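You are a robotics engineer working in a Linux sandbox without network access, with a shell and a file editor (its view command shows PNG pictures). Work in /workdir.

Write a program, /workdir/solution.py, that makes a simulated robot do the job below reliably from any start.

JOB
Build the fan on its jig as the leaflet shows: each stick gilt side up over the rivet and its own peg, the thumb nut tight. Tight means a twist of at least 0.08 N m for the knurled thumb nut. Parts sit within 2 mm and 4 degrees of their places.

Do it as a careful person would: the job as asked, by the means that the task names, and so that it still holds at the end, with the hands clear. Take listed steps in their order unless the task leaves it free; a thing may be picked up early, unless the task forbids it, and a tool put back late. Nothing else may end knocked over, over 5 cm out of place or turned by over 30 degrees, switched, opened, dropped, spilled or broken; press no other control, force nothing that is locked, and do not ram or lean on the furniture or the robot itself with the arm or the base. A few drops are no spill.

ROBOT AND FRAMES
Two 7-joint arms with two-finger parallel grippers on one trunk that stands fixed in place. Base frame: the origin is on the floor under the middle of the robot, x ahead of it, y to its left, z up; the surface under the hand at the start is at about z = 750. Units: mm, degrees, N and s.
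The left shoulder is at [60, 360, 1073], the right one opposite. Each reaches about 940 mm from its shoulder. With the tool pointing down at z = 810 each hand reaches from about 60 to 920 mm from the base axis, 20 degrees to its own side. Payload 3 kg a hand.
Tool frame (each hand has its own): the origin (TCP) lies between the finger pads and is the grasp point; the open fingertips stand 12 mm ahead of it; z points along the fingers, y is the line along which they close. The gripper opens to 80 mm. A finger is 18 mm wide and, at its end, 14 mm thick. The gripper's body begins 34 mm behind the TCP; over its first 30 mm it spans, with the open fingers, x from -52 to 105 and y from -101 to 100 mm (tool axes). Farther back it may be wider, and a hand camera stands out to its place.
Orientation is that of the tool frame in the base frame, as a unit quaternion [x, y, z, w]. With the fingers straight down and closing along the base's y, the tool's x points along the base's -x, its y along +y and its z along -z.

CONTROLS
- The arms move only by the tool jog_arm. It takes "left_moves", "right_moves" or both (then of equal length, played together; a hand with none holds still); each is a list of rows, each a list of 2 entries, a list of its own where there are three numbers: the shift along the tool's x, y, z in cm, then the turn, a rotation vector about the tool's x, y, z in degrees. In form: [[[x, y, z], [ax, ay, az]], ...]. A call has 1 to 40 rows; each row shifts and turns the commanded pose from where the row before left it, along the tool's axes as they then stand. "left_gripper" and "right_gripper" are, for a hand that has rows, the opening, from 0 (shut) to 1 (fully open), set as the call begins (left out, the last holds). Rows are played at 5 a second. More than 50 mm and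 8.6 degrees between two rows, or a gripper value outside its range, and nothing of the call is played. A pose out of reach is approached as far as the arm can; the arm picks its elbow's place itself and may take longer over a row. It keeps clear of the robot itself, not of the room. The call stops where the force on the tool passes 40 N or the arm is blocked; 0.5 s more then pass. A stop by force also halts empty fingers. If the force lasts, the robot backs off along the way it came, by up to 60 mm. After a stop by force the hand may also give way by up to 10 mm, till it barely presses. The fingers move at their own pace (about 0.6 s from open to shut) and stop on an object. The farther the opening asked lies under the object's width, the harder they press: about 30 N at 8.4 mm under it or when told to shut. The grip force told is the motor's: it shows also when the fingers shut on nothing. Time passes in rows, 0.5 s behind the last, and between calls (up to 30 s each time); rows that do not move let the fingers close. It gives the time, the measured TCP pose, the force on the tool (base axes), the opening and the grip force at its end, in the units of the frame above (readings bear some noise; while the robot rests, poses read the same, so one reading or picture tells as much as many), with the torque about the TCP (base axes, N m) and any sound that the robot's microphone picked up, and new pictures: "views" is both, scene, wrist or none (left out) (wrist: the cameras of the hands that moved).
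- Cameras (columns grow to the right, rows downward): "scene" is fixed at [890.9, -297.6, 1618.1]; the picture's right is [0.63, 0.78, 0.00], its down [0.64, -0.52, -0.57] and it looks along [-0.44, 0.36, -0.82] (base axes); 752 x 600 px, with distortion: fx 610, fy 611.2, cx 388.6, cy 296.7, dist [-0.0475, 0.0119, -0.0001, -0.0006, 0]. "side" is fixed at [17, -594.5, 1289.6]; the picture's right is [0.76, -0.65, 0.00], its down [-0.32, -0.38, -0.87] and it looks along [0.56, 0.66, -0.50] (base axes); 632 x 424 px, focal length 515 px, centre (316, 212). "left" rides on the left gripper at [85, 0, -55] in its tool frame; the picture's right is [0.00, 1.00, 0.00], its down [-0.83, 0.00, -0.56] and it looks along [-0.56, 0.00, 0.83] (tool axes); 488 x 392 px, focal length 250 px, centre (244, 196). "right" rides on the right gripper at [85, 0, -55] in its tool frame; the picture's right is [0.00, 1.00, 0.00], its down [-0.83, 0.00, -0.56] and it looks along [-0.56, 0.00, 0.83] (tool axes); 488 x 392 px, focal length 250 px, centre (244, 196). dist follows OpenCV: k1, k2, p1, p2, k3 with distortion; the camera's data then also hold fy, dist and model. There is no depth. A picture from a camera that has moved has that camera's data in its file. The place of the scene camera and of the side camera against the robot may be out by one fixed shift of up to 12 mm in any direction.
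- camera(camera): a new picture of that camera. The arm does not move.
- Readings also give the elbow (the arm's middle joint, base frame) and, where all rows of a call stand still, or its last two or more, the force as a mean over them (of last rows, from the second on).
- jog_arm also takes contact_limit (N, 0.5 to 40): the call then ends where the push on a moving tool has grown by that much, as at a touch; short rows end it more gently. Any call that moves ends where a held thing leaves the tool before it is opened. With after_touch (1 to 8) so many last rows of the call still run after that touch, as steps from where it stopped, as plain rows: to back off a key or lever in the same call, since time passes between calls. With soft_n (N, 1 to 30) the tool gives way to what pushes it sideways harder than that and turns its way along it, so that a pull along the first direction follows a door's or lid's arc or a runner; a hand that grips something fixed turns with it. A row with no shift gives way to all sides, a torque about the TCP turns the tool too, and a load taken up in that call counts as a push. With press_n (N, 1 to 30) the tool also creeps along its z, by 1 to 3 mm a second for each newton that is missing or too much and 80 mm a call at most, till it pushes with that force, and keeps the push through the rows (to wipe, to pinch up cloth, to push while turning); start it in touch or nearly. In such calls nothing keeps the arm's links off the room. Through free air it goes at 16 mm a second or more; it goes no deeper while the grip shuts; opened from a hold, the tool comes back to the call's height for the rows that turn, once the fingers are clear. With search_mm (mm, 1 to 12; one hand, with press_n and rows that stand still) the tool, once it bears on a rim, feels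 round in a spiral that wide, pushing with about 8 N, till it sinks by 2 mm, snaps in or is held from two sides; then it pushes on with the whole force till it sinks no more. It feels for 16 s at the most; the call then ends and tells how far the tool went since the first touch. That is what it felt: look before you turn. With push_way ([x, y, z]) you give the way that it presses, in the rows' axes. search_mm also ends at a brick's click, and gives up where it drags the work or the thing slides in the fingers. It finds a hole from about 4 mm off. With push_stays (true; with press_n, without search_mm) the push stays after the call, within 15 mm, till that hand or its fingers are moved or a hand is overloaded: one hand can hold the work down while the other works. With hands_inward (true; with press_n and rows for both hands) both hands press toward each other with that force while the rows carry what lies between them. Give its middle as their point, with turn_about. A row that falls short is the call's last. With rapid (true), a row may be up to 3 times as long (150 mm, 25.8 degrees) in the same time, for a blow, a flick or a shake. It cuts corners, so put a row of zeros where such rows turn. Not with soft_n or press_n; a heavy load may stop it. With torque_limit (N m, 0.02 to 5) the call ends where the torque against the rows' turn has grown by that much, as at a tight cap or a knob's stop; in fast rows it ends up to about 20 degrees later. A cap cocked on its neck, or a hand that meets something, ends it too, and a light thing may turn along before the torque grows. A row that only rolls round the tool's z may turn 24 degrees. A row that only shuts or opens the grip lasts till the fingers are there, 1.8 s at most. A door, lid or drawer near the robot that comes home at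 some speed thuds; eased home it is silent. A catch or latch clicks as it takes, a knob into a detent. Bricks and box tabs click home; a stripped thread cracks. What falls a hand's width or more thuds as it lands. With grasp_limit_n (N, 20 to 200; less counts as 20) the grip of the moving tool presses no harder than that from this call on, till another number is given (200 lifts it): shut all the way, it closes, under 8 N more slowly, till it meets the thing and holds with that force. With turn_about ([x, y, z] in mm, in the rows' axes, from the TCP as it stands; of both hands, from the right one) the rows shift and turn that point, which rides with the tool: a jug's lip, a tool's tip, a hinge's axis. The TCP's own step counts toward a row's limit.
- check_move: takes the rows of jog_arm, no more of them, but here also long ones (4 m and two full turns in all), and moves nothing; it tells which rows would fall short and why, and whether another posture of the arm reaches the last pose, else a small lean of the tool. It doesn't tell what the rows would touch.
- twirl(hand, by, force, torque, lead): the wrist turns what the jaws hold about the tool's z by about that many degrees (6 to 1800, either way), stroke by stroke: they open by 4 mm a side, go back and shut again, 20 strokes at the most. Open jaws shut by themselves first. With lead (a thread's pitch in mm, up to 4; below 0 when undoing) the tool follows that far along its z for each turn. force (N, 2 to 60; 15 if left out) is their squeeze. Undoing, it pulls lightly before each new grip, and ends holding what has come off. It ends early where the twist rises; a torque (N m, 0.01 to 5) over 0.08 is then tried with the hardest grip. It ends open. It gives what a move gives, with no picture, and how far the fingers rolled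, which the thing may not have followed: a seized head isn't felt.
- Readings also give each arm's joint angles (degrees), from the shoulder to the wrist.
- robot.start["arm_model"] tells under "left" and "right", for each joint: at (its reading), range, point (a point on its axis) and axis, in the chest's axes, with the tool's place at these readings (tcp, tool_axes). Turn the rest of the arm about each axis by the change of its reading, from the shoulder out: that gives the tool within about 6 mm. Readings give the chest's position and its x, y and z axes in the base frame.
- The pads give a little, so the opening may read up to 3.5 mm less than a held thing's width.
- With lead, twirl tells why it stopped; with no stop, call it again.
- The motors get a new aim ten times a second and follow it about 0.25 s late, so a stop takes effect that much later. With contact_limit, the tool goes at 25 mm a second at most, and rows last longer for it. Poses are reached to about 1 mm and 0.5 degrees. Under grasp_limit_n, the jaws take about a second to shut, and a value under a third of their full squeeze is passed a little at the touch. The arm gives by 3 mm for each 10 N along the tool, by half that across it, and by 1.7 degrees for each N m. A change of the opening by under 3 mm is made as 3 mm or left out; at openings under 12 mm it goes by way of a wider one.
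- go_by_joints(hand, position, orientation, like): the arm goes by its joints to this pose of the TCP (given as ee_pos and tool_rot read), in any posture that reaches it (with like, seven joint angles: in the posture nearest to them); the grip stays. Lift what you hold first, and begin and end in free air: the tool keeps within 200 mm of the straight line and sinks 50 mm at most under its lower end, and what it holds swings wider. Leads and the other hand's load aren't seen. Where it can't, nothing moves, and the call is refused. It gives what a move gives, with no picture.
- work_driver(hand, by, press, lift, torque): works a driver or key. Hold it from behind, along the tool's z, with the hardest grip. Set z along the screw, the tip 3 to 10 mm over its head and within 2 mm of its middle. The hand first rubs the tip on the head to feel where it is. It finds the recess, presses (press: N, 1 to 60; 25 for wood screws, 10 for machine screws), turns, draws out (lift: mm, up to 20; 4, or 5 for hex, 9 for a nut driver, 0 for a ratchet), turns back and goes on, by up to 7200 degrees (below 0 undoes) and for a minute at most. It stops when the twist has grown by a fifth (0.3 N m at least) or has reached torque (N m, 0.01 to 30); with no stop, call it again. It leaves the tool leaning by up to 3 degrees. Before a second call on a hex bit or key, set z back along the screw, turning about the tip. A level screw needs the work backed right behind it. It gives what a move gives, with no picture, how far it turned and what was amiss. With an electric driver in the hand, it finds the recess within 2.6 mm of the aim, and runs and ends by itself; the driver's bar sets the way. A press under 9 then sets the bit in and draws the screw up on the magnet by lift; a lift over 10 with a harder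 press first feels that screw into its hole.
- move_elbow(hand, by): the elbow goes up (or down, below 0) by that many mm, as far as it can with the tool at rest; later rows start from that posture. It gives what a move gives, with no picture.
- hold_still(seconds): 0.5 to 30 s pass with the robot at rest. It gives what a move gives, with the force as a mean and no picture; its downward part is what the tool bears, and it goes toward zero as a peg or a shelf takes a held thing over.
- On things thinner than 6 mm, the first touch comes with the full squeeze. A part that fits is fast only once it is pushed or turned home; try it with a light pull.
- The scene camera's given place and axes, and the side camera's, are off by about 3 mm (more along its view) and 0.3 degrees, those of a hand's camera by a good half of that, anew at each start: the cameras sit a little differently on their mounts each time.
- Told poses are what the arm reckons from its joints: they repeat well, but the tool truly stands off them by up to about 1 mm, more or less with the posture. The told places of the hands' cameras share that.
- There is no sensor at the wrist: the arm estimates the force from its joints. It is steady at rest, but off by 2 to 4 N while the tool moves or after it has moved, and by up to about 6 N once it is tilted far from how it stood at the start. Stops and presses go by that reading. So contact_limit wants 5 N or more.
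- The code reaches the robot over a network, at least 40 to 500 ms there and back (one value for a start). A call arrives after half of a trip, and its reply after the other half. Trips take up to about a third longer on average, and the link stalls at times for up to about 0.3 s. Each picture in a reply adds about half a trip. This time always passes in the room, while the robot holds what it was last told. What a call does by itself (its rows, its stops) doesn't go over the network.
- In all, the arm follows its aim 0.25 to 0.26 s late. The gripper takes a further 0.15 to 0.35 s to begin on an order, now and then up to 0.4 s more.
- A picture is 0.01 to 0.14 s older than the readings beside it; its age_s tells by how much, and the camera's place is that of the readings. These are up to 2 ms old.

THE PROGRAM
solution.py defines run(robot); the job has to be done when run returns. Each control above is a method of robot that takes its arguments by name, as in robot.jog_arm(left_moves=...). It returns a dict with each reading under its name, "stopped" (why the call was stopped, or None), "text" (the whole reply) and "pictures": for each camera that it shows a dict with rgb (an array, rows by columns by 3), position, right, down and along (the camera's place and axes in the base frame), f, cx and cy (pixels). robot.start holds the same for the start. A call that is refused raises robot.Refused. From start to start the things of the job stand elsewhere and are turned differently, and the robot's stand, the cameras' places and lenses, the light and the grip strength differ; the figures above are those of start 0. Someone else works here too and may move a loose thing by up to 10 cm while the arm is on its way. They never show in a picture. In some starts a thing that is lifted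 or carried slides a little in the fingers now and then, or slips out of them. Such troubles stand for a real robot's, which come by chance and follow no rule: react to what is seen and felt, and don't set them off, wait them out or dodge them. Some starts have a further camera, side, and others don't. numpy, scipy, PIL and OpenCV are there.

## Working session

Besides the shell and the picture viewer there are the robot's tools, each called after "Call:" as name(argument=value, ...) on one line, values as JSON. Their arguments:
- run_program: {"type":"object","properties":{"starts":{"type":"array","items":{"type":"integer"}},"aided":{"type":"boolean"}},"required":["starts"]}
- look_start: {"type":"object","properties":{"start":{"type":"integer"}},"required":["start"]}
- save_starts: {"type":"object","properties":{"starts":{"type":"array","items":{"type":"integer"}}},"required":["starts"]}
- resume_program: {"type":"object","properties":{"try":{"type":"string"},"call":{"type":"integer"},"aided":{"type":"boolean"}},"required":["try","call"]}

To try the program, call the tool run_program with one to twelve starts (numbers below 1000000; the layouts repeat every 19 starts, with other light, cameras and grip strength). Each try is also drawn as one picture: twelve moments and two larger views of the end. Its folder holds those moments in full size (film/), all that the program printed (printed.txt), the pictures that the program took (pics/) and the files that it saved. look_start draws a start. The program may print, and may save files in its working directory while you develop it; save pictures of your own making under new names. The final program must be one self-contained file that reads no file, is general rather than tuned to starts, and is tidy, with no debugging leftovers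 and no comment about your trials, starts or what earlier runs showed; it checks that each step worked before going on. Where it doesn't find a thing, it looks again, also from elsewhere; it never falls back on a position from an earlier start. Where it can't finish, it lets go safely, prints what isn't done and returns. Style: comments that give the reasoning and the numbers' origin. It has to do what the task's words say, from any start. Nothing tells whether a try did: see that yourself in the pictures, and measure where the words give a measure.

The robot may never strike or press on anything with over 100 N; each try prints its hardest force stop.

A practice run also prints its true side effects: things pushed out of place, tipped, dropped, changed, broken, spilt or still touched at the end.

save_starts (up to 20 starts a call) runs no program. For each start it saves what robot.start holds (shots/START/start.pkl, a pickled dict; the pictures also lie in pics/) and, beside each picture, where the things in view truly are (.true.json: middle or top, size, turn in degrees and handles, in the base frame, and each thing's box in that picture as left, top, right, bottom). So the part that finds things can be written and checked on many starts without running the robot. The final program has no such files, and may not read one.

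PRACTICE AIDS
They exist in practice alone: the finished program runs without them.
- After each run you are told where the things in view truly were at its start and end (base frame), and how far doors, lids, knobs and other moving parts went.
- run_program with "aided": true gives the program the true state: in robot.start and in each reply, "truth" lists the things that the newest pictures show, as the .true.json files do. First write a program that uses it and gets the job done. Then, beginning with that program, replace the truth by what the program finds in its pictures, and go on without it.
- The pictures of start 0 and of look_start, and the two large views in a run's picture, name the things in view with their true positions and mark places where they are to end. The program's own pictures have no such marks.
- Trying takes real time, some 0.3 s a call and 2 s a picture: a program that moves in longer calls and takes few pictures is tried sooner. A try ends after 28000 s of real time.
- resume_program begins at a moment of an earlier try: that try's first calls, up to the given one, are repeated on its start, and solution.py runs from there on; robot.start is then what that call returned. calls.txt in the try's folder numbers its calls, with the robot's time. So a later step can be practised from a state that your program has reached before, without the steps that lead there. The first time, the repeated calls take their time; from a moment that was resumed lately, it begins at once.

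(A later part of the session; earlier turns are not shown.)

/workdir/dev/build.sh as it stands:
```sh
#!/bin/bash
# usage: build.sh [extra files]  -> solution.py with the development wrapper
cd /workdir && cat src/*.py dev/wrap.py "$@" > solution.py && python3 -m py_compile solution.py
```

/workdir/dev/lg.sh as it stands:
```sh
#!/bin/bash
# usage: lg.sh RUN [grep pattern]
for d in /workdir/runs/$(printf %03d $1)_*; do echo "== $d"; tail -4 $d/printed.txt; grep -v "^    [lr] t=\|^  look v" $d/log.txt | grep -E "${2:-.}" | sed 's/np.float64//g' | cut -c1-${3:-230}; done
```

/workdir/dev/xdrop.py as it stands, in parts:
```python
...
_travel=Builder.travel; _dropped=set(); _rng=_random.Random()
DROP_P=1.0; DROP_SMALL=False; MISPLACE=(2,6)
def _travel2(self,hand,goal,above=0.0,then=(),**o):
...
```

```bash
cd /workdir; grep -v "    check" runs/037_start64/log.txt | cut -c1-220 | sed -n 1,110p | sed 's/np.float64//g'
```

```text
    l t=0.0 [ 530.   254.9 1017.4] h 0.0 sw [0. 0.] w 80.0 gf 0.0 f [0. 0. 0.] q [  6  -8   6 136   1  52  12] 
    r t=0.0 [ 457.  -258.9 1060.5] h -0.2 sw [0. 0.] w 80.0 gf 0.1 f [0. 0. 0.] q [  6 -24   8 144   4  59  12] 
    r t=2.0 [ 659.7 -220.1  997.3] h 0.0 sw [-0.23 34.3 ] w 80.0 gf 0.0 f [0.7 0.9 3.6] q [  6  40   7  69   3 105  13] 
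    r t=3.0 [ 659.2 -219.8  996.6] h 0.0 sw [-0.23 34.3 ] w 80.0 gf 0.0 f [0.  0.5 3.1] q [  6  40   7  69   3 105  13] 
  look v001
    r t=5.0 [ 459.1 -219.9  996.6] h -0.1 sw [-0.15 34.3 ] w 80.0 gf 0.1 f [2.1 0.1 3.8] q [  7   4   9 123   8  86  13] 
    r t=6.0 [ 459.3 -220.   996.5] h 0.0 sw [-0.23 34.3 ] w 80.0 gf 0.0 f [2.1 0.  3.7] q [  7   4   9 123   8  86  13] 
  look v002
    l t=8.0 [659.9 420.1 997. ] h 0.0 sw [ 0.12 34.44] w 80.0 gf 0.0 f [ 0.5 -2.4 -1. ] q [ -3  38  -2  73  -2 104  -5] 
    l t=9.0 [659.8 419.9 997. ] h 0.0 sw [ 0.12 34.44] w 80.0 gf 0.0 f [ 0.4 -2.3 -1. ] q [ -3  37  -2  73  -2 104  -5] 
  look v003
    l t=11.6 [658.8 100.1 996.8] h -0.1 sw [-0.04 33.97] w 80.0 gf 0.0 f [-0.1 -1.5 -0.9] q [ 16  49   7  54   7 109  22] 
    l t=12.6 [658.8 100.2 997.1] h -0.1 sw [-0.15 33.97] w 80.0 gf 0.0 f [-0.2 -1.5 -1. ] q [ 16  49   7  54   7 109  22] 
  look v004
    l t=14.6 [459.5  99.5 996.7] h 0.0 sw [ 0.   34.19] w 80.0 gf 0.1 f [-0.2 -1.6 -1.2] q [ 18  11  10 114  13  86  23] 
    l t=15.6 [459.7  99.4 996.7] h -0.1 sw [-0.04 34.19] w 80.0 gf 0.1 f [-0.1 -1.6 -1.3] q [ 18  11  10 114  13  86  23] 
  look v005
    l t=18.2 [458.2 420.3 998. ] h 0.0 sw [ 0.   34.19] w 80.0 gf 0.0 f [ 0.2 -2.  -0.3] q [  0   1  -6 126  -4  86  -6] 
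    l t=19.2 [458.2 420.1 998. ] h 0.0 sw [ 0.   34.19] w 80.0 gf 0.0 f [ 0.1 -2.  -0.3] q [  0   1  -6 126  -4  86  -6] 
  look v006
  stick red (537.43,-166.57,764.00) yaw -90.01 tilt 3.11 -> (537.36,-167.15,770.91) yaw -89.97 tilt 0.29 1.0 0.99 2
  stick yellow (336.71,-165.65,743.49) yaw -85.96 tilt 17.28 -> (342.43,-167.15,770.48) yaw -90.05 tilt 0.30 1.0 0.98 1
  stick green (603.06,-165.69,764.88) yaw -90.34 tilt 2.96 -> (602.50,-167.21,770.91) yaw -90.04 tilt 1.61 1.0 0.99 2
  stick teal (437.75,262.38,768.20) yaw 89.78 tilt 1.01 -> (437.91,263.27,771.33) yaw 89.95 tilt 2.65 1.0 0.98 4
  stick blue (406.10,-165.70,766.89) yaw -89.09 tilt 4.76 -> (407.48,-166.99,771.36) yaw -90.08 tilt 2.36 1.0 0.99 2
  stick purple (567.89,261.78,767.53) yaw 89.97 tilt 1.54 -> (568.07,263.15,771.58) yaw 89.93 tilt 1.05 1.0 0.99 4
  stick guard (472.52,-165.96,768.06) yaw -89.91 tilt 1.82 -> (472.47,-167.08,771.12) yaw -90.10 tilt 1.63 0.98 0.99 2
  stick orange (502.70,263.22,763.62) yaw 89.93 tilt 2.38 -> (502.94,263.21,771.40) yaw 89.92 tilt 0.95 1.0 0.88 4
  stick guard (373.43,262.20,769.03) yaw 90.28 tilt 5.75 -> (372.86,263.32,771.29) yaw 89.92 tilt 3.17 0.95 0.95 3
    r t=29.9 [ 539.5 -372.9 1049.6] h 0.0 sw [0.57 0.  ] w 80.0 gf 0.0 f [ 0.8 -0.1  0.8] q [ -1 -10  -1 133   1  57  -2] 
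    l t=36.3 [413.5  47.9 852. ] h -89.8 sw [-0.24  0.08] w 31.5 gf 0.0 f [ 1.1 -0.3 -0.3] q [ 21  12  19 143  -8  27 -42] 
    l t=37.3 [413.5  48.  852.1] h -89.8 sw [-0.24  0.08] w 31.5 gf 0.2 f [ 1.  -0.3 -0.3] q [ 21  12  19 143  -8  27 -42] 
  look v007
  jig (412.36,49.22,759.89) yaw 0.08 tilt 0.18 0.91
RIVET (-4.17,0.25,0.04) yaw -0.03 tilt 2.70 0.36 0.26
  TRUE fan rivet [293.0, 375.0, 775.0] -58.0 0 [759.0, 791.0]
SURVEY (467.69,47.96,758.58) yaw -0.09 tilt 0.01 (412.75,48.02,758.90) yaw 0.00 tilt 0.17 [('red', 771, 0), ('yellow', 770, 0), ('green', 771, 2), ('teal', 771, 3), ('blue', 771, 2), ('purple', 772, 1), ('guard', 771, 2)
    l t=39.9 [281.9  47.6 811.1] h -105.2 sw [ 0.34 -0.12] w 31.5 gf 0.0 f [-0.3 -0.9  0. ] q [ 28   9  23 158 -16  13 -39] 
    l t=40.9 [282.   47.6 811.1] h -105.1 sw [ 0.34 -0.12] w 31.5 gf 0.1 f [-0.3 -0.9  0. ] q [ 28   9  23 158 -16  13 -39] 
  look v008
    l t=45.3 [283.2  47.5 812. ] h -29.8 sw [0.02 0.36] w 31.5 gf 0.1 f [-2.  -1.   0.5] q [ 39   9  13 158  -8  14  30] 
    l t=46.3 [283.2  47.6 812. ] h -29.8 sw [0.02 0.36] w 31.5 gf 0.0 f [-2.  -1.   0.5] q [ 39   9  13 158  -8  14  30] 
  look v009
  recognise 14 [((2.81), 'nut', 1, -131, 758), ((2.4), 'nut', 90, -113, 760), ((2.4), 'nut', 91, -97, 761), ((2.37), 'nut', 90, 35, 760), ((2.32), 'nut', 89, -142, 760)]
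FOUND nut (277.90,56.93,750.05) yaw -0.44 tilt 1.07
  TRUE knurled thumb nut [278.0, 57.0, 757.0] -111.0 0 [750.0, 765.0]
    l t=51.3 [495.3 369.9 833.3] h 45.0 sw [-0.19 -0.17] w 31.5 gf 0.1 f [ 0.1 -1.5 -1.3] q [ 11  10 -12 150   6  20  40] 
    l t=52.2 [495.3 369.9 833.3] h 45.0 sw [-0.34 -0.23] w 31.5 gf 0.0 f [ 0.1 -1.4 -1.4] q [ 11  10 -12 150   6  20  40] 
  look v010
    l t=55.2 [492.2 400.1 833.5] h 74.6 sw [ 0.27 -0.21] w 31.5 gf 0.0 f [-0.4 -1.8  0.3] q [ 13  10 -17 150   7  21  64] 
    l t=56.2 [492.2 400.  833.5] h 74.6 sw [ 0.27 -0.21] w 31.5 gf 0.0 f [-0.4 -1.7  0.3] q [ 13  10 -17 150   7  21  64] 
  look v011
    l t=62.3 [295.  364.4 820.3] h 105.3 sw [ -0.01 -19.72] w 31.5 gf 0.0 f [ 1.5 -2.3  0. ] q [128  60 -78 173  76  51  74] 
    l t=63.3 [295.  364.3 820.3] h 105.3 sw [ -0.01 -19.72] w 31.5 gf 0.0 f [ 1.5 -2.2  0. ] q [128  60 -78 173  76  51  74] 
  look v012
UNTWIST left [128.2, 59.8, -77.9, 173.1, 75.6, 51.1, 74.3]
    l t=68.5 [ 530.7  254.6 1016.9] h 0.1 sw [0.11 0.11] w 31.5 gf 0.0 f [-1.4 -0.9 -0.1] q [ 112   34 -104  133   38   62  -15] 
    l t=72.4 [ 529.9  255.2 1017.1] h -0.1 sw [-0.23  0.11] w 31.5 gf 0.0 f [ 0.3 -3.  -0.4] q [  6  -8   6 136   1  52  12] 
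    l t=79.7 [300.7 369.6 820.9] h 150.2 sw [ -0.04 -20.03] w 31.5 gf 0.1 f [-0.8 -1.3  0.3] q [-67 -54  97 167  64  59 112] 
    l t=80.6 [300.8 369.6 820.9] h 150.2 sw [ -0.04 -20.03] w 31.5 gf 0.0 f [-0.8 -1.3  0.3] q [-67 -54  97 167  64  59 112] 
  look v013
  recognise 3 [((2.68), 'rivet', 1, -46, 761), ((2.66), 'rivet', 1, -47, 761), ((2.64), 'rivet', 1, -47, 761)]
FOUND rivet (293.23,374.98,759.22) yaw 32.05 tilt 0.59
  TRUE fan rivet [293.0, 375.0, 775.0] -58.0 0 [759.0, 791.0]
UNTWIST left [-67.3, -54.3, 96.6, 167.0, 63.9, 59.2, 111.9]
    l t=87.6 [ 529.3  253.5 1017.6] h 0.0 sw [ 0.34 -0.34] w 31.5 gf 0.1 f [-1.1 -1.7 -0.3] q [-58 -21  69 135  24  56  -5] 
    l t=90.2 [ 529.5  255.1 1016.7] h 0.0 sw [0.   0.11] w 31.5 gf 0.0 f [-0.4 -0.1  0.1] q [  6  -8   6 136   1  52  12] 
PICK rivet left (293.43,374.77,789.49) yaw 140.00 tilt 160.00 (-40.00000000000003, array([-0., 20.,  0.])) 20.0
    l t=95.9 [294.8 374.4 837.2] h -39.9 sw [ 0.06 19.75] w 31.5 gf 0.1 f [ 0.  -2.2  0.4] q [ 23 -13 -25 174 -31  38 -13] 
    l t=96.9 [294.8 374.4 837.2] h -39.9 sw [ 0.02 19.85] w 31.5 gf 0.1 f [ 0.1 -2.2  0.4] q [ 23 -13 -25 174 -31  38 -13] 
  look v014
  seen (292.93,374.64,759.21) yaw 32.23 tilt 0.76 0.97
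  TRUE fan rivet [293.0, 375.0, 775.0] -58.0 0 [759.0, 791.0]
    l t=98.1 [292.2 374.8 806. ] h -39.9 sw [ 0.06 19.75] w 31.5 gf 0.0 f [ 0.  -1.6 -0.7] q [ 23  -4 -26 173 -32  29 -12] 
    l t=99.3 [293.3 374.7 805.9] h -39.9 sw [ 0.02 19.85] w 31.5 gf 0.1 f [-0.2 -1.5 -0.8] q [ 23  -4 -25 173 -32  29 -12] 
    l t=101.8 [293.9 375.2 789.3] h -39.9 sw [ 0.02 19.85] w 31.5 gf 0.1 f [ 0.8 -2.3 -0.8] q [ 23   2 -25 172 -32  24 -11] 
    l t=104.0 [293.8 375.2 789.3] h -39.9 sw [ 0.02 19.85] w 4.4 gf 29.8 f [ 0.9 -2.4 -0.8] q [ 23   2 -25 172 -32  24 -11] 
    l t=105.4 [294.1 375.  804.2] h -39.9 sw [ 0.02 19.85] w 4.4 gf 30.0 f [ 0.5 -1.5 -0.5] q [ 23  -3 -25 173 -32  28 -12] 
PUT rivet (317.64,173.05,789.30) yaw 30.00 tilt 160.15 (-150.0, array([-0.  , 19.85,  0.  ])) 18.508940662248335
    l t=110.8 [316.7 172.7 801. ] h -150.5 sw [-0.17 19.69] w 4.4 gf 30.0 f [-0.8 -1.4  0.3] q [ 42   6 -10 163 -83  17 -37] 
    l t=112.8 [316.5 172.7 789.2] h -150.4 sw [-0.15 19.68] w 4.4 gf 30.0 f [-1.1 -0.1  0.2] q [ 42   9 -10 161 -88  16 -32] 
    l t=115.0 [316.5 172.7 789.2] h -150.4 sw [-0.15 19.68] w 32.3 gf 0.1 f [-0.9 -0.3 -0.1] q [ 42   9 -10 161 -87  16 -32] 
    l t=116.5 [316.2 172.7 828.8] h -150.4 sw [-0.15 19.68] w 32.3 gf 0.0 f [-0.7 -1.8 -0.7] q [ 42  -2  -9 167 -71  19 -48] 
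    l t=120.8 [317.1 172.  821.1] h -74.9 sw [0.04 0.32] w 32.3 gf 0.0 f [-1.  -2.4 -0.3] q [ 40  -1  -4 170  -2  11 -37] 
    l t=121.8 [317.1 172.1 821.1] h -74.9 sw [0.04 0.32] w 32.3 gf 0.1 f [-1.  -2.4 -0.4] q [ 40  -1  -4 170  -2  11 -37] 
  look v015
    l t=125.8 [315.9 173.2 820.3] h -150.0 sw [0.28 0.16] w 32.3 gf 0.0 f [ 0.3 -1.9 -0.6] q [  35   -1    1  170    0   10 -114] 
    l t=126.8 [316.  173.2 820.3] h -150.0 sw [0.28 0.16] w 32.3 gf 0.0 f [ 0.4 -2.  -0.7] q [  35   -1    1  170    0   10 -114] 
  look v016
  recognise 5 [((2.66), 'rivet', 0, 79, 761), ((2.62), 'rivet', 0, 79, 761), ((2.61), 'rivet', 0, 65, 761), ((1.85), 'rivet', 98, -76, 766), ((1.79), 'rivet', 99, -76, 76
FOUND rivet (316.22,172.54,758.64) yaw 12.57 tilt 0.18
  TRUE fan rivet [317.0, 173.0, 775.0] -168.0 0 [759.0, 791.0]
PICK rivet left (316.24,172.63,786.61) yaw 100.00 tilt 180.00 (-80.00000000000003, array([0., 0., 0.])) 20.0
    l t=131.1 [316.8 172.8 834. ] h -80.0 sw [-0.32  0.03] w 32.3 gf 0.1 f [ 2.2 -1.2 -0.8] q [ 35  -4   1 170   1  14 -45] 
    l t=132.1 [316.8 172.9 834.5] h -80.0 sw [-0.32  0.03] w 32.3 gf 0.2 f [ 1.9 -1.  -1.3] q [ 35  -4   1 170   1  14 -45] 
  look v017
  seen (316.74,172.59,758.49) yaw 12.12 tilt 0.23 0.99
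  TRUE fan rivet [317.0, 173.0, 775.0] -168.0 0 [759.0, 791.0]
    l t=133.3 [316.  172.5 803.3] h -80.1 sw [ 0.56 -0.13] w 32.3 gf 0.0 f [ 0.4 -1.   0.3] q [ 36   4   0 170  -3   6 -42] 
    l t=134.5 [317.5 172.5 802.1] h -80.2 sw [-0.16  0.01] w 32.3 gf 0.0 f [ 0.2 -1.2  0.5] q [ 34   4   2 169   0   6 -44] 
    l t=136.8 [317.5 172.6 786.8] h -80.0 sw [-0.16  0.01] w 32.3 gf 0.0 f [ 0.1 -0.5  0.3] q [ 35   8   1 168   0   3 -44] 
    l t=139.0 [317.4 172.6 786.8] h -80.0 sw [-0.16  0.01] w 4.2 gf 30.1 f [ 0.1 -0.5  0.2] q [ 35   8   1 168   0   3 -44] 
    l t=140.4 [317.4 172.5 801.7] h -80.0 sw [-0.16  0.01] w 4.2 gf 29.8 f [ 0.1 -1.4 -0.6] q [ 34   4   2 169   0   6 -44] 
    l t=143.1 [442.3  49.6 809. ] h -91.9 sw [ 0.09 -0.24] w 4.2 gf 30.0 f [ 0.4 -1.1  0.7] q [ 37  20   2 138  -1  22 -52] 
    l t=144.8 [442.2  49.6 800.6] h -91.9 sw [ 0.   -0.16] w 4.2 gf 30.1 f [-0.3 -0.9  0.5] q [ 37  21   2 138  -1  20 -52] stopped in row 6 (left hand): the force on the tool changed by as much as was asked; the command
  touch 800.6
    l t=146.2 [442.3  49.5 800.6] h -91.9 sw [ 0.   -0.16] w 4.2 gf 29.9 f [-1.3 -0.1  5.5] q [ 37  21   2 138  -2  20 -52] 
  home 800.6 [ 0.1   0.01 28.31] 759.8853089735484
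  TRUE fan rivet [443.0, 51.0, 789.0] -179.0 0 [773.0, 805.0]
    l t=148.2 [412.5  49.  835.1] h -92.1 sw [-0.09  0.24] w 4.2 gf 30.1 f [ 1.  -1.8  0.3] q [ 38  13   3 143  -2  24 -49] 
```

View /workdir/runs/037_start64/film.png

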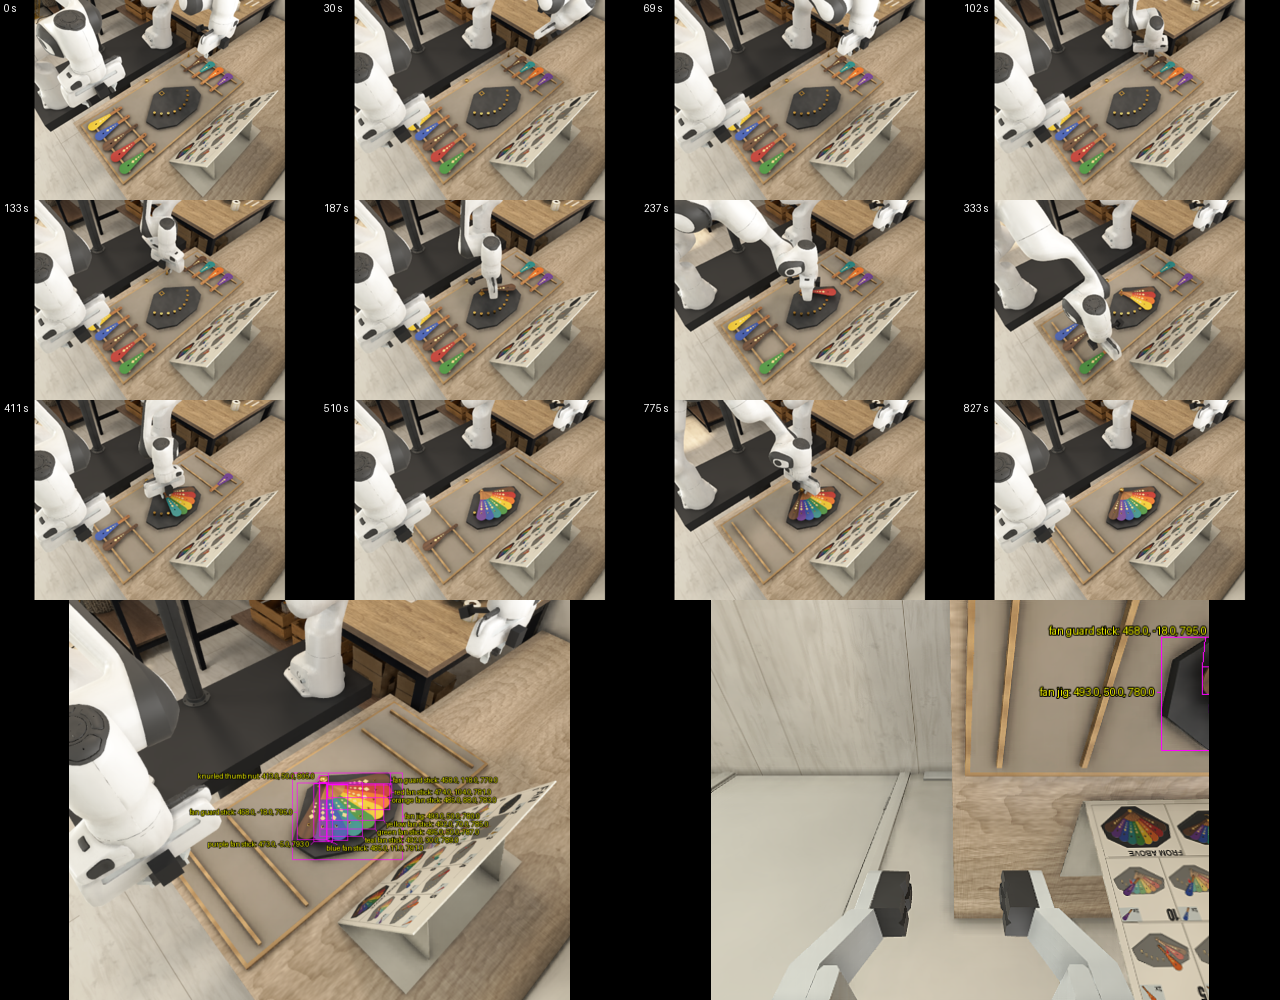

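```bash
cd /workdir; cp -r src src_v37; sed -i 's/^DROP_P=1.0; DROP_SMALL=False/DROP_P=0.6; DROP_SMALL=True/' dev/xdrop.py; dev/build.sh dev/xdrop.py && echo ok
```

```text
ok
```

Call:
run_program(starts=[62,59], aided=true)

```text
start 62: the program ran to its end; ended at 909 s after 505 calls; force stops 0; side effects: none; picture: runs/038_start62/film.png
truly, at the start (base frame, mm): fan jig middle [493.0, 50.0, 780.0], turned -90.0 degrees; fan rivet middle [256.0, 79.0, 766.0], turned 86.0 degrees; fan guard stick middle [373.0, 347.0, 770.0], turned 90.0 degrees; red fan stick middle [538.0, -246.0, 770.0], turned -90.0 degrees; orange fan stick middle [503.0, 347.0, 770.0], turned 90.0 degrees; yellow fan stick middle [343.0, -246.0, 770.0], turned -90.0 degrees; green fan stick middle [603.0, -246.0, 770.0], turned -90.0 degrees; teal fan stick middle [438.0, 347.0, 770.0], turned 90.0 degrees; blue fan stick middle [408.0, -246.0, 770.0], turned -90.0 degrees; purple fan stick middle [568.0, 347.0, 770.0], turned 90.0 degrees; fan guard stick middle [473.0, -246.0, 770.0], turned -90.0 degrees; knurled thumb nut middle [357.0, 128.0, 766.0], turned 72.0 degrees; fan leaflet middle [768.0, 5.0, 883.0], turned -88.0 degrees; fan kit board middle [468.0, 50.0, 759.0], turned -90.0 degrees
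truly, at the end (base frame, mm): fan jig middle [493.0, 50.0, 780.0], turned -90.0 degrees; fan rivet middle [413.0, 50.0, 789.0], turned 90.0 degrees; fan guard stick middle [459.0, 118.0, 779.0], turned 56.0 degrees; red fan stick middle [474.0, 104.0, 781.0], turned 42.0 degrees; orange fan stick middle [485.0, 89.0, 783.0], turned 28.0 degrees; yellow fan stick middle [449.0, -77.0, 771.0], turned -34.0 degrees; green fan stick middle [603.0, -246.0, 770.0], turned -90.0 degrees; teal fan stick middle [438.0, 347.0, 770.0], turned 90.0 degrees; blue fan stick middle [408.0, -246.0, 770.0], turned -90.0 degrees; purple fan stick middle [568.0, 347.0, 770.0], turned 90.0 degrees; fan guard stick middle [473.0, -246.0, 770.0], turned -90.0 degrees; knurled thumb nut middle [357.0, 128.0, 766.0], turned 72.0 degrees
Looking again: dev drop
Looking again: the stick does not lie in its place
Looking again: dev drop
Looking again: the yellow stick lies gilt side down
Looking again: the yellow stick lies gilt side down
Looking again: the yellow stick lies gilt side down
Looking again: the yellow stick lies gilt side down
Looking again: the yellow stick lies gilt side down
Looking again: the yellow stick lies gilt side down
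Looking again: the yellow stick lies gilt side down
Not done: the yellow stick, the green stick, the teal stick, the blue stick, the purple stick, the guard stick, the thumb nut

start 59: the program ran to its end; ended at 816 s after 492 calls; force stops 0; side effects: none; picture: runs/038_start59/film.png
truly, at the start (base frame, mm): fan jig middle [493.0, 50.0, 780.0], turned -90.0 degrees; fan rivet middle [361.0, -35.0, 775.0], turned -177.0 degrees; fan guard stick middle [373.0, 347.0, 770.0], turned 90.0 degrees; red fan stick middle [538.0, -246.0, 770.0], turned -90.0 degrees; orange fan stick middle [503.0, 347.0, 770.0], turned 90.0 degrees; yellow fan stick middle [343.0, -246.0, 770.0], turned -90.0 degrees; green fan stick middle [603.0, -246.0, 770.0], turned -90.0 degrees; teal fan stick middle [438.0, 347.0, 770.0], turned 90.0 degrees; blue fan stick middle [408.0, -246.0, 770.0], turned -90.0 degrees; purple fan stick middle [568.0, 347.0, 770.0], turned 90.0 degrees; fan guard stick middle [473.0, -246.0, 770.0], turned -90.0 degrees; knurled thumb nut middle [267.0, 253.0, 757.0], turned 113.0 degrees; fan kit board middle [468.0, 50.0, 759.0], turned -90.0 degrees; fan leaflet middle [779.0, 34.0, 883.0], turned -86.0 degrees
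truly, at the end (base frame, mm): fan jig middle [493.0, 50.0, 780.0], turned -90.0 degrees; fan rivet middle [413.0, 51.0, 789.0], turned -90.0 degrees; fan guard stick middle [458.0, 118.0, 779.0], turned 56.0 degrees; red fan stick middle [473.0, 105.0, 781.0], turned 42.0 degrees; orange fan stick middle [503.0, 347.0, 770.0], turned 90.0 degrees; yellow fan stick middle [343.0, -246.0, 770.0], turned -90.0 degrees; green fan stick middle [603.0, -246.0, 770.0], turned -90.0 degrees; teal fan stick middle [438.0, 347.0, 770.0], turned 90.0 degrees; blue fan stick middle [408.0, -246.0, 770.0], turned -90.0 degrees; purple fan stick middle [568.0, 347.0, 770.0], turned 90.0 degrees; fan guard stick middle [473.0, -246.0, 770.0], turned -90.0 degrees; knurled thumb nut middle [267.0, 253.0, 757.0], turned 113.0 degrees; fan kit board middle [468.0, 50.0, 759.0], turned -90.0 degrees; fan leaflet middle [779.0, 34.0, 883.0], turned -86.0 degrees
Looking again: dev drop
Looking again: dev drop
Looking again: no orange stick is to be seen within reach
Looking again: no orange stick is to be seen within reach
Looking again: no orange stick is to be seen within reach
Looking again: no orange stick is to be seen within reach
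Looking again: no orange stick is to be seen within reach
Looking again: no orange stick is to be seen within reach
Looking again: no orange stick is to be seen within reach
Looking again: no orange stick is to be seen within reach
Not done: the orange stick, the yellow stick, the green stick, the teal stick, the blue stick, the purple stick, the guard stick, the thumb nut
```

```bash
cd /workdir; dev/lg.sh 38 "TROUBLE|HANDOVER|UNTWIST|PUTBACK|TRIAL|LAID|grasp|twirl|SURVEY|DROP|STICK|MISPL|SHANK|TRUE (yellow|orange)|stick (orange|yellow)" 260
```

```text
== /workdir/runs/038_start59
Looking again: no orange stick is to be seen within reach
Looking again: no orange stick is to be seen within reach
Looking again: no orange stick is to be seen within reach
Not done: the orange stick, the yellow stick, the green stick, the teal stick, the blue stick, the purple stick, the guard stick, the thumb nut
  stick yellow (337.56,-163.45,757.82) yaw -86.66 tilt 9.06 -> (342.13,-166.34,771.61) yaw -89.74 tilt 0.39 1.0 0.98 1
  stick orange (502.23,264.02,768.83) yaw 90.37 tilt 0.92 -> (501.81,264.75,772.44) yaw 90.05 tilt 0.35 0.99 0.89 4
SURVEY (466.82,49.35,758.91) yaw 0.04 tilt 0.01 (411.74,49.59,760.12) yaw 0.01 tilt 0.09 [('red', 772, 0), ('yellow', 772, 0), ('green', 772, 2), ('teal', 773, 2), ('blue', 772, 3), ('purple', 772, 2), ('guard', 772, 2), ('orange', 772, 0), ('guard', 773, 4)] 
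DROP ('rivet', 0) 5 7
DROPPED [442.7  50.1 808.7]
TROUBLE dev drop
UNTWIST right [-7.6, 10.4, 52.8, 154.8, -23.1, 20.5, -83.6]
  stick yellow (342.14,-163.18,768.45) yaw -88.54 tilt 5.16 -> (342.04,-166.46,771.43) yaw -89.80 tilt 0.42 1.0 0.98 1
  stick orange (482.59,302.69,786.74) yaw 66.68 tilt 55.21 -> (452.33,506.95,839.74) yaw -71.54 tilt 25.58 0.59 0.87 4
SURVEY (471.80,49.01,759.26) yaw -0.83 tilt 0.03 (411.31,48.34,759.86) yaw 0.19 tilt 0.06 [('red', 772, 1), ('yellow', 771, 0), ('green', 772, 2), ('teal', 772, 2), ('blue', 772, 2), ('purple', 769, 2), ('guard', 771, 1), ('orange', 840, 26), ('guard', 772, 2)
UNTWIST left [-17.8, 43.4, 65.8, 122.1, 132.7, -31.8, -194.1]
STICK guard left (372.68,264.37,772.27) yaw 89.84 tilt 0.43
  grasp [43.95 -0.04  8.3 ] (372.80,308.37,780.29) yaw -90.16 tilt 180.00 ((34.50542372881356), (14.50542372881356), 3.7, True, 43.0) 0.9230769230769231
TRIAL 0 0 28 (15, 15) [ 0.05  0.04 -2.37] slip [-0.2  -0.03 -0.09]
LAID 0 (0.33,0.80,0.11) yaw -0.11 tilt 0.01 [0.33 0.55 0.13] 0.94
STICK red right (538.03,-165.05,771.67) yaw -89.93 tilt 0.38
  grasp [43.95 -0.02  8.3 ] (538.09,-209.05,779.71) yaw 90.07 tilt 180.00 ((34.50542372881356), (14.50542372881356), 3.7, True, 43.0) 0.8461538461538461
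DROP ('red', 1) 8 22
DROPPED [489.3 -51.8 868.5]
TROUBLE dev drop
  stick yellow (339.21,-163.30,762.87) yaw -87.34 tilt 7.72 -> (341.92,-166.15,772.19) yaw -89.80 tilt 0.37 1.0 0.98 2
  stick orange (502.49,264.77,765.90) yaw 90.65 tilt 1.92 -> (501.98,264.56,772.09) yaw 90.12 tilt 0.43 0.99 0.88 4
SURVEY (466.80,49.28,758.75) yaw 0.01 tilt 0.01 (411.83,49.49,760.46) yaw 0.04 tilt 0.16 [('red', 777, 3), ('yellow', 772, 0), ('green', 772, 2), ('teal', 773, 2), ('blue', 772, 3), ('purple', 772, 2), ('orange', 772, 0), ('guard', 772, 3)] [array([269.32, 248
STICK red right (467.92,-69.53,777.22) yaw -41.17 tilt 1.33
  grasp [110.     0.02   7.86] (550.83,-142.05,782.54) yaw 138.83 tilt 178.68 ((52.20494845360825), (32.20494845360825), 4.139793950970806, False, 37.7) 0.9230769230769231
PUTBACK red (541.84,-165.71,770.76) yaw -89.99 tilt 0.01 16.696097862600368 [ 1.25 -0.05  0.13]
STICK red right (541.35,-165.16,771.85) yaw -89.89 tilt 0.49
  grasp [43.95 -0.04  8.3 ] (541.43,-209.16,779.86) yaw 90.11 tilt 180.00 ((34.50542372881356), (14.50542372881356), 3.7, True, 43.0) 0.9230769230769231
TRIAL 1 0 43 (15, 15) [-0.29 -0.56 -1.74] slip [-0.02  0.02 -0.02]
LAID 1 (0.19,1.18,0.01) yaw -0.18 tilt 0.01 [ 0.19  0.76 -0.01] 0.94
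TROUBLE no orange stick is to be seen within reach
  stick yellow (337.20,-164.37,755.28) yaw -85.61 tilt 13.51 -> (342.07,-166.28,771.53) yaw -89.77 tilt 0.40 1.0 0.98 1
SURVEY (468.13,49.25,758.93) yaw -0.27 tilt 0.02 (412.07,50.34,760.36) yaw -0.50 tilt 0.12 [('yellow', 772, 0), ('green', 772, 2), ('teal', 772, 2), ('blue', 773, 2), ('purple', 769, 2), ('guard', 772, 2)] [] [array([ 86.28,  -0.22, -57.26]), array([ 84.64,   
TROUBLE no orange stick is to be seen within reach
  stick yellow (341.54,-163.87,770.39) yaw -88.91 tilt 15.84 -> (342.48,-166.44,773.42) yaw -89.78 tilt 1.84 0.98 0.99 2
  stick orange (545.29,340.44,733.36) yaw 175.65 tilt 53.36 -> (552.45,337.55,727.25) yaw 167.26 tilt 53.92 0.56 0.87 4
SURVEY (467.17,49.24,758.92) yaw -0.11 tilt 0.03 (412.10,50.33,760.41) yaw -0.57 tilt 0.18 [('yellow', 773, 2), ('green', 772, 3), ('teal', 772, 2), ('blue', 772, 2), ('purple', 769, 2), ('orange', 727, 54), ('guard', 772, 1)] [] [array([ 86.28,  -0.22, -57.26
TROUBLE no orange stick is to be seen within reach
  stick yellow (339.16,-164.53,764.19) yaw -85.35 tilt 11.24 -> (341.84,-166.44,771.72) yaw -89.72 tilt 0.61 1.0 0.98 1
  stick orange (464.68,297.23,805.72) yaw 62.86 tilt 33.18 -> (500.14,287.02,776.18) yaw 76.53 tilt 14.26 0.66 0.75 4
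SURVEY (473.70,49.16,759.10) yaw 0.09 tilt 0.01 (413.25,49.71,759.65) yaw -0.33 tilt 0.10 [('yellow', 772, 1), ('green', 771, 2), ('teal', 772, 2), ('blue', 773, 1), ('purple', 770, 2), ('orange', 776, 14), ('guard', 771, 3)] [] [array([ 86.28,  -0.22, -57.26]
TROUBLE no orange stick is to be seen within reach
  stick yellow (341.92,-165.82,773.00) yaw -89.27 tilt 10.32 -> (342.10,-165.94,771.50) yaw -89.78 tilt 0.29 1.0 0.98 1
  stick orange (463.42,278.25,806.55) yaw 69.56 tilt 22.14 -> (472.08,271.42,802.43) yaw 74.42 tilt 15.24 0.7 0.79 4
SURVEY (466.83,49.34,759.02) yaw -0.01 tilt 0.01 (413.16,49.56,759.62) yaw -0.31 tilt 0.09 [('yellow', 772, 0), ('green', 772, 3), ('teal', 772, 2), ('blue', 772, 2), ('purple', 741, 10), ('orange', 802, 15), ('guard', 772, 1)] [] [array([ 86.28,  -0.22, -57.2
TROUBLE no orange stick is to be seen within reach
  stick yellow (334.80,-164.21,749.12) yaw -84.32 tilt 14.18 -> (342.41,-166.51,771.65) yaw -89.71 tilt 0.48 1.0 0.98 1
  stick orange (467.93,270.25,805.38) yaw 78.20 tilt 16.71 -> (484.27,273.27,790.14) yaw 81.67 tilt 8.91 0.69 0.83 4
SURVEY (466.72,49.22,759.05) yaw 0.09 tilt 0.01 (412.13,50.19,760.26) yaw -0.42 tilt 0.17 [('yellow', 772, 0), ('green', 772, 2), ('teal', 772, 2), ('blue', 772, 0), ('purple', 742, 9), ('orange', 790, 9), ('guard', 773, 3)] [] [array([ 86.28,  -0.22, -57.26])
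TROUBLE no orange stick is to be seen within reach
  stick yellow (341.87,-165.21,770.73) yaw -87.76 tilt 7.83 -> (341.88,-166.17,771.47) yaw -89.75 tilt 0.45 1.0 0.98 1
  stick orange (464.53,270.15,809.83) yaw 77.24 tilt 14.88 -> (489.39,273.20,785.80) yaw 83.26 tilt 7.32 0.71 0.82 4
SURVEY (466.69,49.29,758.88) yaw 0.02 tilt 0.01 (412.98,49.50,759.56) yaw -0.30 tilt 0.09 [('yellow', 771, 0), ('green', 772, 2), ('teal', 772, 2), ('blue', 772, 3), ('purple', 738, 11), ('orange', 786, 7), ('guard', 772, 2)] [] [array([ 86.28,  -0.22, -57.26]
TROUBLE no orange stick is to be seen within reach
  stick yellow (340.32,-164.96,766.08) yaw -88.75 tilt 3.58 -> (341.87,-166.29,771.79) yaw -89.77 tilt 1.63 1.0 0.99 2
  stick orange (508.15,271.82,763.02) yaw 90.20 tilt 7.25 -> (502.85,264.98,771.60) yaw 89.85 tilt 0.49 0.99 0.78 4
SURVEY (466.67,49.43,759.08) yaw 0.03 tilt 0.00 (412.43,50.19,760.12) yaw -0.47 tilt 0.16 [('yellow', 772, 2), ('green', 772, 2), ('teal', 772, 2), ('blue', 772, 2), ('purple', 742, 9), ('orange', 772, 0), ('guard', 772, 0)] [] [array([ 86.28,  -0.22, -57.26])
TROUBLE no orange stick is to be seen within reach
== /workdir/runs/038_start62
Looking again: the yellow stick lies gilt side down
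Looking again: the yellow stick lies gilt side down
Looking again: the yellow stick lies gilt side down
Not done: the yellow stick, the green stick, the teal stick, the blue stick, the purple stick, the guard stick, the thumb nut
  stick yellow (339.56,-162.35,761.72) yaw -87.78 tilt 7.27 -> (341.90,-165.76,771.52) yaw -89.80 tilt 0.20 1.0 0.98 1
  stick orange (503.91,265.45,765.71) yaw 90.56 tilt 2.64 -> (503.72,265.66,772.21) yaw 90.32 tilt 3.71 0.83 0.9 4
SURVEY (467.52,50.20,758.93) yaw -0.08 tilt 0.01 (412.97,50.55,759.53) yaw -0.24 tilt 0.20 [('red', 772, 1), ('yellow', 772, 0), ('green', 772, 2), ('teal', 772, 1), ('blue', 773, 2), ('purple', 772, 3), ('guard', 772, 2), ('orange', 772, 4), ('guard', 772, 0)
DROP ('rivet', 0) 6 10
DROPPED [443.5  49.4 809.6]
TROUBLE dev drop
  stick yellow (340.49,-162.86,762.93) yaw -87.82 tilt 8.27 -> (341.79,-165.81,771.44) yaw -89.79 tilt 0.18 1.0 0.98 1
  stick orange (504.45,265.75,767.48) yaw 90.78 tilt 1.85 -> (503.44,265.59,772.36) yaw 90.20 tilt 0.15 0.94 0.85 4
SURVEY (467.59,50.03,758.97) yaw -0.12 tilt 0.02 (413.08,50.64,759.93) yaw -0.27 tilt 0.20 [('red', 772, 0), ('yellow', 771, 0), ('green', 772, 3), ('teal', 772, 1), ('blue', 772, 3), ('purple', 772, 2), ('guard', 772, 2), ('orange', 772, 0), ('guard', 774, 2)
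UNTWIST left [-74.6, -22.7, 120.3, 141.3, 38.3, 32.8, 59.1]
STICK guard left (373.16,264.75,772.65) yaw 89.76 tilt 0.32
  grasp [43.95  0.01  8.3 ] (373.34,308.75,780.71) yaw -90.24 tilt 180.00 ((34.50542372881356), (14.50542372881356), 3.7, True, 43.0) 0.9230769230769231
TRIAL 0 0 33 (15, 15) [ 0.09  0.62 -1.87] slip [ 0.39 -0.01  0.04]
LAID 0 (0.89,0.15,0.20) yaw -0.19 tilt 0.06 [ 0.89 -0.31  0.33] 0.97
STICK red right (537.88,-164.76,771.73) yaw -89.92 tilt 0.34
  grasp [43.95  0.01  8.3 ] (537.94,-208.76,779.78) yaw 90.08 tilt 180.00 ((34.50542372881356), (14.50542372881356), 3.7, True, 43.0) 0.9230769230769231
TRIAL 1 0 37 (15, 15) [ 0.29  0.62 -2.51] slip [0.12 0.12 0.03]
LAID 1 (0.02,0.06,-0.05) yaw -0.05 tilt 0.06 [ 0.02 -0.07 -0.19] 0.93
  stick orange (503.44,265.59,772.36) yaw 90.20 tilt 0.15 -> (503.11,265.33,772.10) yaw 89.75 tilt 0.32 1.0 0.97 1
STICK orange left (503.11,265.33,772.10) yaw 89.75 tilt 0.32
  TRUE orange fan stick [503.0, 347.0, 770.0] 90.0 0 [769.0, 771.0]
  grasp [43.97  0.03  8.3 ] (503.30,309.32,780.23) yaw -90.25 tilt 180.00 ((34.50542372881356), (14.50542372881356), 3.7, True, 43.0) 0.9230769230769231
TRIAL 2 0 41 (15, 15) [-0.46  0.27 -2.04] slip [-0.16  0.14  0.02]
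MISPLACE
LAID 2 (0.44,0.30,-0.02) yaw -0.66 tilt 0.01 [ 0.43 -1.25 -0.05] 0.36
  TRUE orange fan stick [484.0, 91.0, 787.0] 30.0 16 [778.0, 797.0]
TROUBLE the stick does not lie in its place
  stick yellow (341.08,-162.36,765.41) yaw -88.00 tilt 7.11 -> (342.25,-165.53,771.87) yaw -89.87 tilt 0.29 1.0 0.98 2
  stick orange (414.13,47.89,793.14) yaw 31.01 tilt 12.66 -> (413.54,50.78,789.34) yaw 29.76 tilt 16.80 0.95 0.99 2
SURVEY (467.74,50.09,758.82) yaw -0.11 tilt 0.00 (413.14,50.43,760.21) yaw -0.19 tilt 0.13 [('yellow', 772, 0), ('green', 772, 2), ('teal', 772, 1), ('blue', 772, 3), ('purple', 772, 2), ('orange', 789, 17), ('guard', 772, 3)] [array([697.89, 145.28, 765.5 ]),
  stick orange (413.54,50.78,789.34) yaw 29.76 tilt 16.80 -> (413.14,50.78,787.75) yaw 29.60 tilt 16.07 0.98 0.94 1
STICK orange left (413.14,50.78,787.75) yaw 29.60 tilt 16.07
  TRUE orange fan stick [484.0, 91.0, 787.0] 30.0 16 [778.0, 797.0]
  grasp [48.16 -1.75  7.29] (454.67,74.75,796.44) yaw -150.40 tilt 175.18 ((34.09855007144194), (14.098550071441943), (3.102172915984352), np.False_, (23.354176787968438)) 0.7692307692307693
ON SHANK [  0.25  -0.55 -10.59]
LAID 2 (-0.13,0.50,0.07) yaw 0.15 tilt 0.02 [-0.13  0.86  0.13] 0.97
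  TRUE orange fan stick [485.0, 89.0, 783.0] 28.0 0 [782.0, 784.0]
  stick yellow (342.25,-165.53,771.87) yaw -89.87 tilt 0.29 -> (342.89,-165.03,771.70) yaw -89.89 tilt 0.35 1.0 0.97 1
STICK yellow right (342.89,-165.03,771.70) yaw -89.89 tilt 0.35
  TRUE yellow fan stick [343.0, -246.0, 770.0] -90.0 0 [769.0, 771.0]
  grasp [43.96 -0.03  8.3 ] (342.97,-209.03,779.78) yaw 90.11 tilt 180.00 ((34.50542372881356), (14.50542372881356), 3.7, True, 43.0) 0.9230769230769231
DROP ('yellow', 3) 9 17
DROPPED [452.   22.  825.8]
  TRUE yellow fan stick [449.0, -77.0, 771.0] -34.0 161 [754.0, 789.0]
TROUBLE dev drop
  stick yellow (380.19,-29.18,764.85) yaw -34.68 tilt 12.30 -> (380.59,-32.14,763.63) yaw -34.08 tilt 21.27 0.72 0.99 4
SURVEY (467.60,50.06,759.02) yaw -0.07 tilt 0.00 (413.19,50.55,760.91) yaw -0.14 tilt 0.07 [('yellow', 764, 21), ('green', 772, 2), ('teal', 772, 1), ('blue', 773, 3), ('purple', 772, 2), ('guard', 772, 2)] [array([697.4 , 145.13, 765.5 ]), array([698.98, 182.
UNTWIST left [48.0, 2.2, -51.7, 126.4, -0.5, 86.5, -4.0]
  stick yellow (380.59,-32.14,763.63) yaw -34.08 tilt 21.27 -> (381.79,-32.20,764.60) yaw -33.94 tilt 17.80 0.73 0.97 1
STICK yellow right (381.79,-32.20,764.60) yaw -33.94 tilt 17.80
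  TRUE yellow fan stick [449.0, -77.0, 771.0] -34.0 161 [754.0, 789.0]
TROUBLE the yellow stick lies gilt side down
  stick yellow (380.47,-31.23,762.49) yaw -34.16 tilt 13.64 -> (380.65,-32.35,763.96) yaw -34.05 tilt 20.99 0.73 0.98 4
SURVEY (467.65,50.19,758.99) yaw -0.09 tilt 0.01 (413.11,50.71,760.94) yaw -0.39 tilt 0.06 [('yellow', 764, 21), ('green', 771, 3), ('teal', 772, 1), ('blue', 772, 2), ('purple', 772, 2), ('guard', 772, 1)] [array([702.56, 141.91, 765.5 ]), array([354.81, 128.
  stick yellow (380.65,-32.35,763.96) yaw -34.05 tilt 20.99 -> (381.28,-32.23,765.66) yaw -33.85 tilt 17.49 0.72 0.96 1
STICK yellow right (381.28,-32.23,765.66) yaw -33.85 tilt 17.49
  TRUE yellow fan stick [449.0, -77.0, 771.0] -34.0 161 [754.0, 789.0]
TROUBLE the yellow stick lies gilt side down
  stick yellow (379.82,-29.72,763.41) yaw -34.19 tilt 13.24 -> (380.76,-31.88,763.15) yaw -34.24 tilt 21.70 0.69 0.99 4
SURVEY (467.70,50.07,758.96) yaw -0.12 tilt 0.01 (413.14,50.55,760.58) yaw -0.05 tilt 0.09 [('yellow', 763, 22), ('green', 772, 2), ('teal', 772, 2), ('blue', 772, 3), ('purple', 772, 1), ('guard', 772, 2)] [array([702.06,  20.65, 765.5 ]), array([694.19, 148.
  stick yellow (380.76,-31.88,763.15) yaw -34.24 tilt 21.70 -> (381.70,-32.32,764.71) yaw -33.93 tilt 18.17 0.75 0.97 1
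STICK yellow right (381.70,-32.32,764.71) yaw -33.93 tilt 18.17
  TRUE yellow fan stick [449.0, -77.0, 771.0] -34.0 161 [754.0, 789.0]
TROUBLE the yellow stick lies gilt side down
  stick yellow (378.96,-29.60,766.19) yaw -34.12 tilt 13.51 -> (380.78,-32.15,763.51) yaw -34.15 tilt 21.10 0.72 0.99 4
SURVEY (467.59,49.81,759.00) yaw -0.11 tilt 0.02 (413.39,50.45,760.75) yaw -0.10 tilt 0.09 [('yellow', 764, 21), ('green', 772, 3), ('teal', 772, 1), ('blue', 772, 2), ('purple', 772, 2), ('guard', 772, 2)] [array([701.07, 148.58, 765.5 ]), array([354.67, 127.
  stick yellow (380.78,-32.15,763.51) yaw -34.15 tilt 21.10 -> (381.72,-32.07,764.80) yaw -33.92 tilt 18.00 0.74 0.97 1
STICK yellow right (381.72,-32.07,764.80) yaw -33.92 tilt 18.00
  TRUE yellow fan stick [449.0, -77.0, 771.0] -34.0 161 [754.0, 789.0]
TROUBLE the yellow stick lies gilt side down
  stick yellow (379.04,-30.55,762.82) yaw -33.88 tilt 13.20 -> (380.76,-32.51,764.36) yaw -34.10 tilt 21.47 0.7 0.98 4
SURVEY (467.49,50.05,759.18) yaw -0.07 tilt 0.01 (412.60,50.59,760.49) yaw -0.22 tilt 0.06 [('yellow', 764, 21), ('green', 772, 2), ('teal', 773, 2), ('blue', 772, 0), ('purple', 772, 1), ('guard', 772, 3)] [array([692.27, 141.99, 765.5 ]), array([694.55, 171.
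UNTWIST left [46.1, 13.9, -55.0, 117.4, 4.9, 88.6, -13.1]
  stick yellow (380.76,-32.51,764.36) yaw -34.10 tilt 21.47 -> (381.70,-32.23,764.75) yaw -33.92 tilt 18.16 0.75 0.97 1
STICK yellow right (381.70,-32.23,764.75) yaw -33.92 tilt 18.16
  TRUE yellow fan stick [449.0, -77.0, 771.0] -34.0 161 [754.0, 789.0]
TROUBLE the yellow stick lies gilt side down
  stick yellow (378.60,-29.01,764.86) yaw -34.10 tilt 13.62 -> (380.79,-31.78,763.12) yaw -34.16 tilt 20.80 0.72 1.0 4
SURVEY (467.68,50.19,758.97) yaw -0.11 tilt 0.02 (413.30,50.55,760.45) yaw -0.12 tilt 0.15 [('yellow', 763, 21), ('green', 772, 2), ('teal', 772, 2), ('blue', 772, 2), ('purple', 772, 2), ('guard', 772, 3)] [array([698.13, 152.66, 765.5 ]), array([699.73, 185.
  stick yellow (380.79,-31.78,763.12) yaw -34.16 tilt 20.80 -> (381.63,-32.37,764.93) yaw -33.94 tilt 17.90 0.74 0.97 1
STICK yellow right (381.63,-32.37,764.93) yaw -33.94 tilt 17.90
  TRUE yellow fan stick [449.0, -77.0, 771.0] -34.0 161 [754.0, 789.0]
TROUBLE the yellow stick lies gilt side down
  stick yellow (380.73,-29.70,766.82) yaw -34.57 tilt 12.55 -> (380.82,-32.19,763.90) yaw -34.04 tilt 20.89 0.8 0.99 4
SURVEY (467.64,50.01,758.99) yaw -0.05 tilt 0.01 (413.30,50.32,760.96) yaw -0.16 tilt 0.04 [('yellow', 764, 21), ('green', 772, 2), ('teal', 772, 0), ('blue', 772, 2), ('purple', 772, 2), ('guard', 772, 0)] [array([354.32, 127.41, 765.5 ])] [array([ 83.96,  -1
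  stick yellow (380.82,-32.19,763.90) yaw -34.04 tilt 20.89 -> (381.55,-32.12,765.60) yaw -33.86 tilt 18.15 0.72 0.98 1
STICK yellow right (381.55,-32.12,765.60) yaw -33.86 tilt 18.15
  TRUE yellow fan stick [449.0, -77.0, 771.0] -34.0 161 [754.0, 789.0]
TROUBLE the yellow stick lies gilt side down
```

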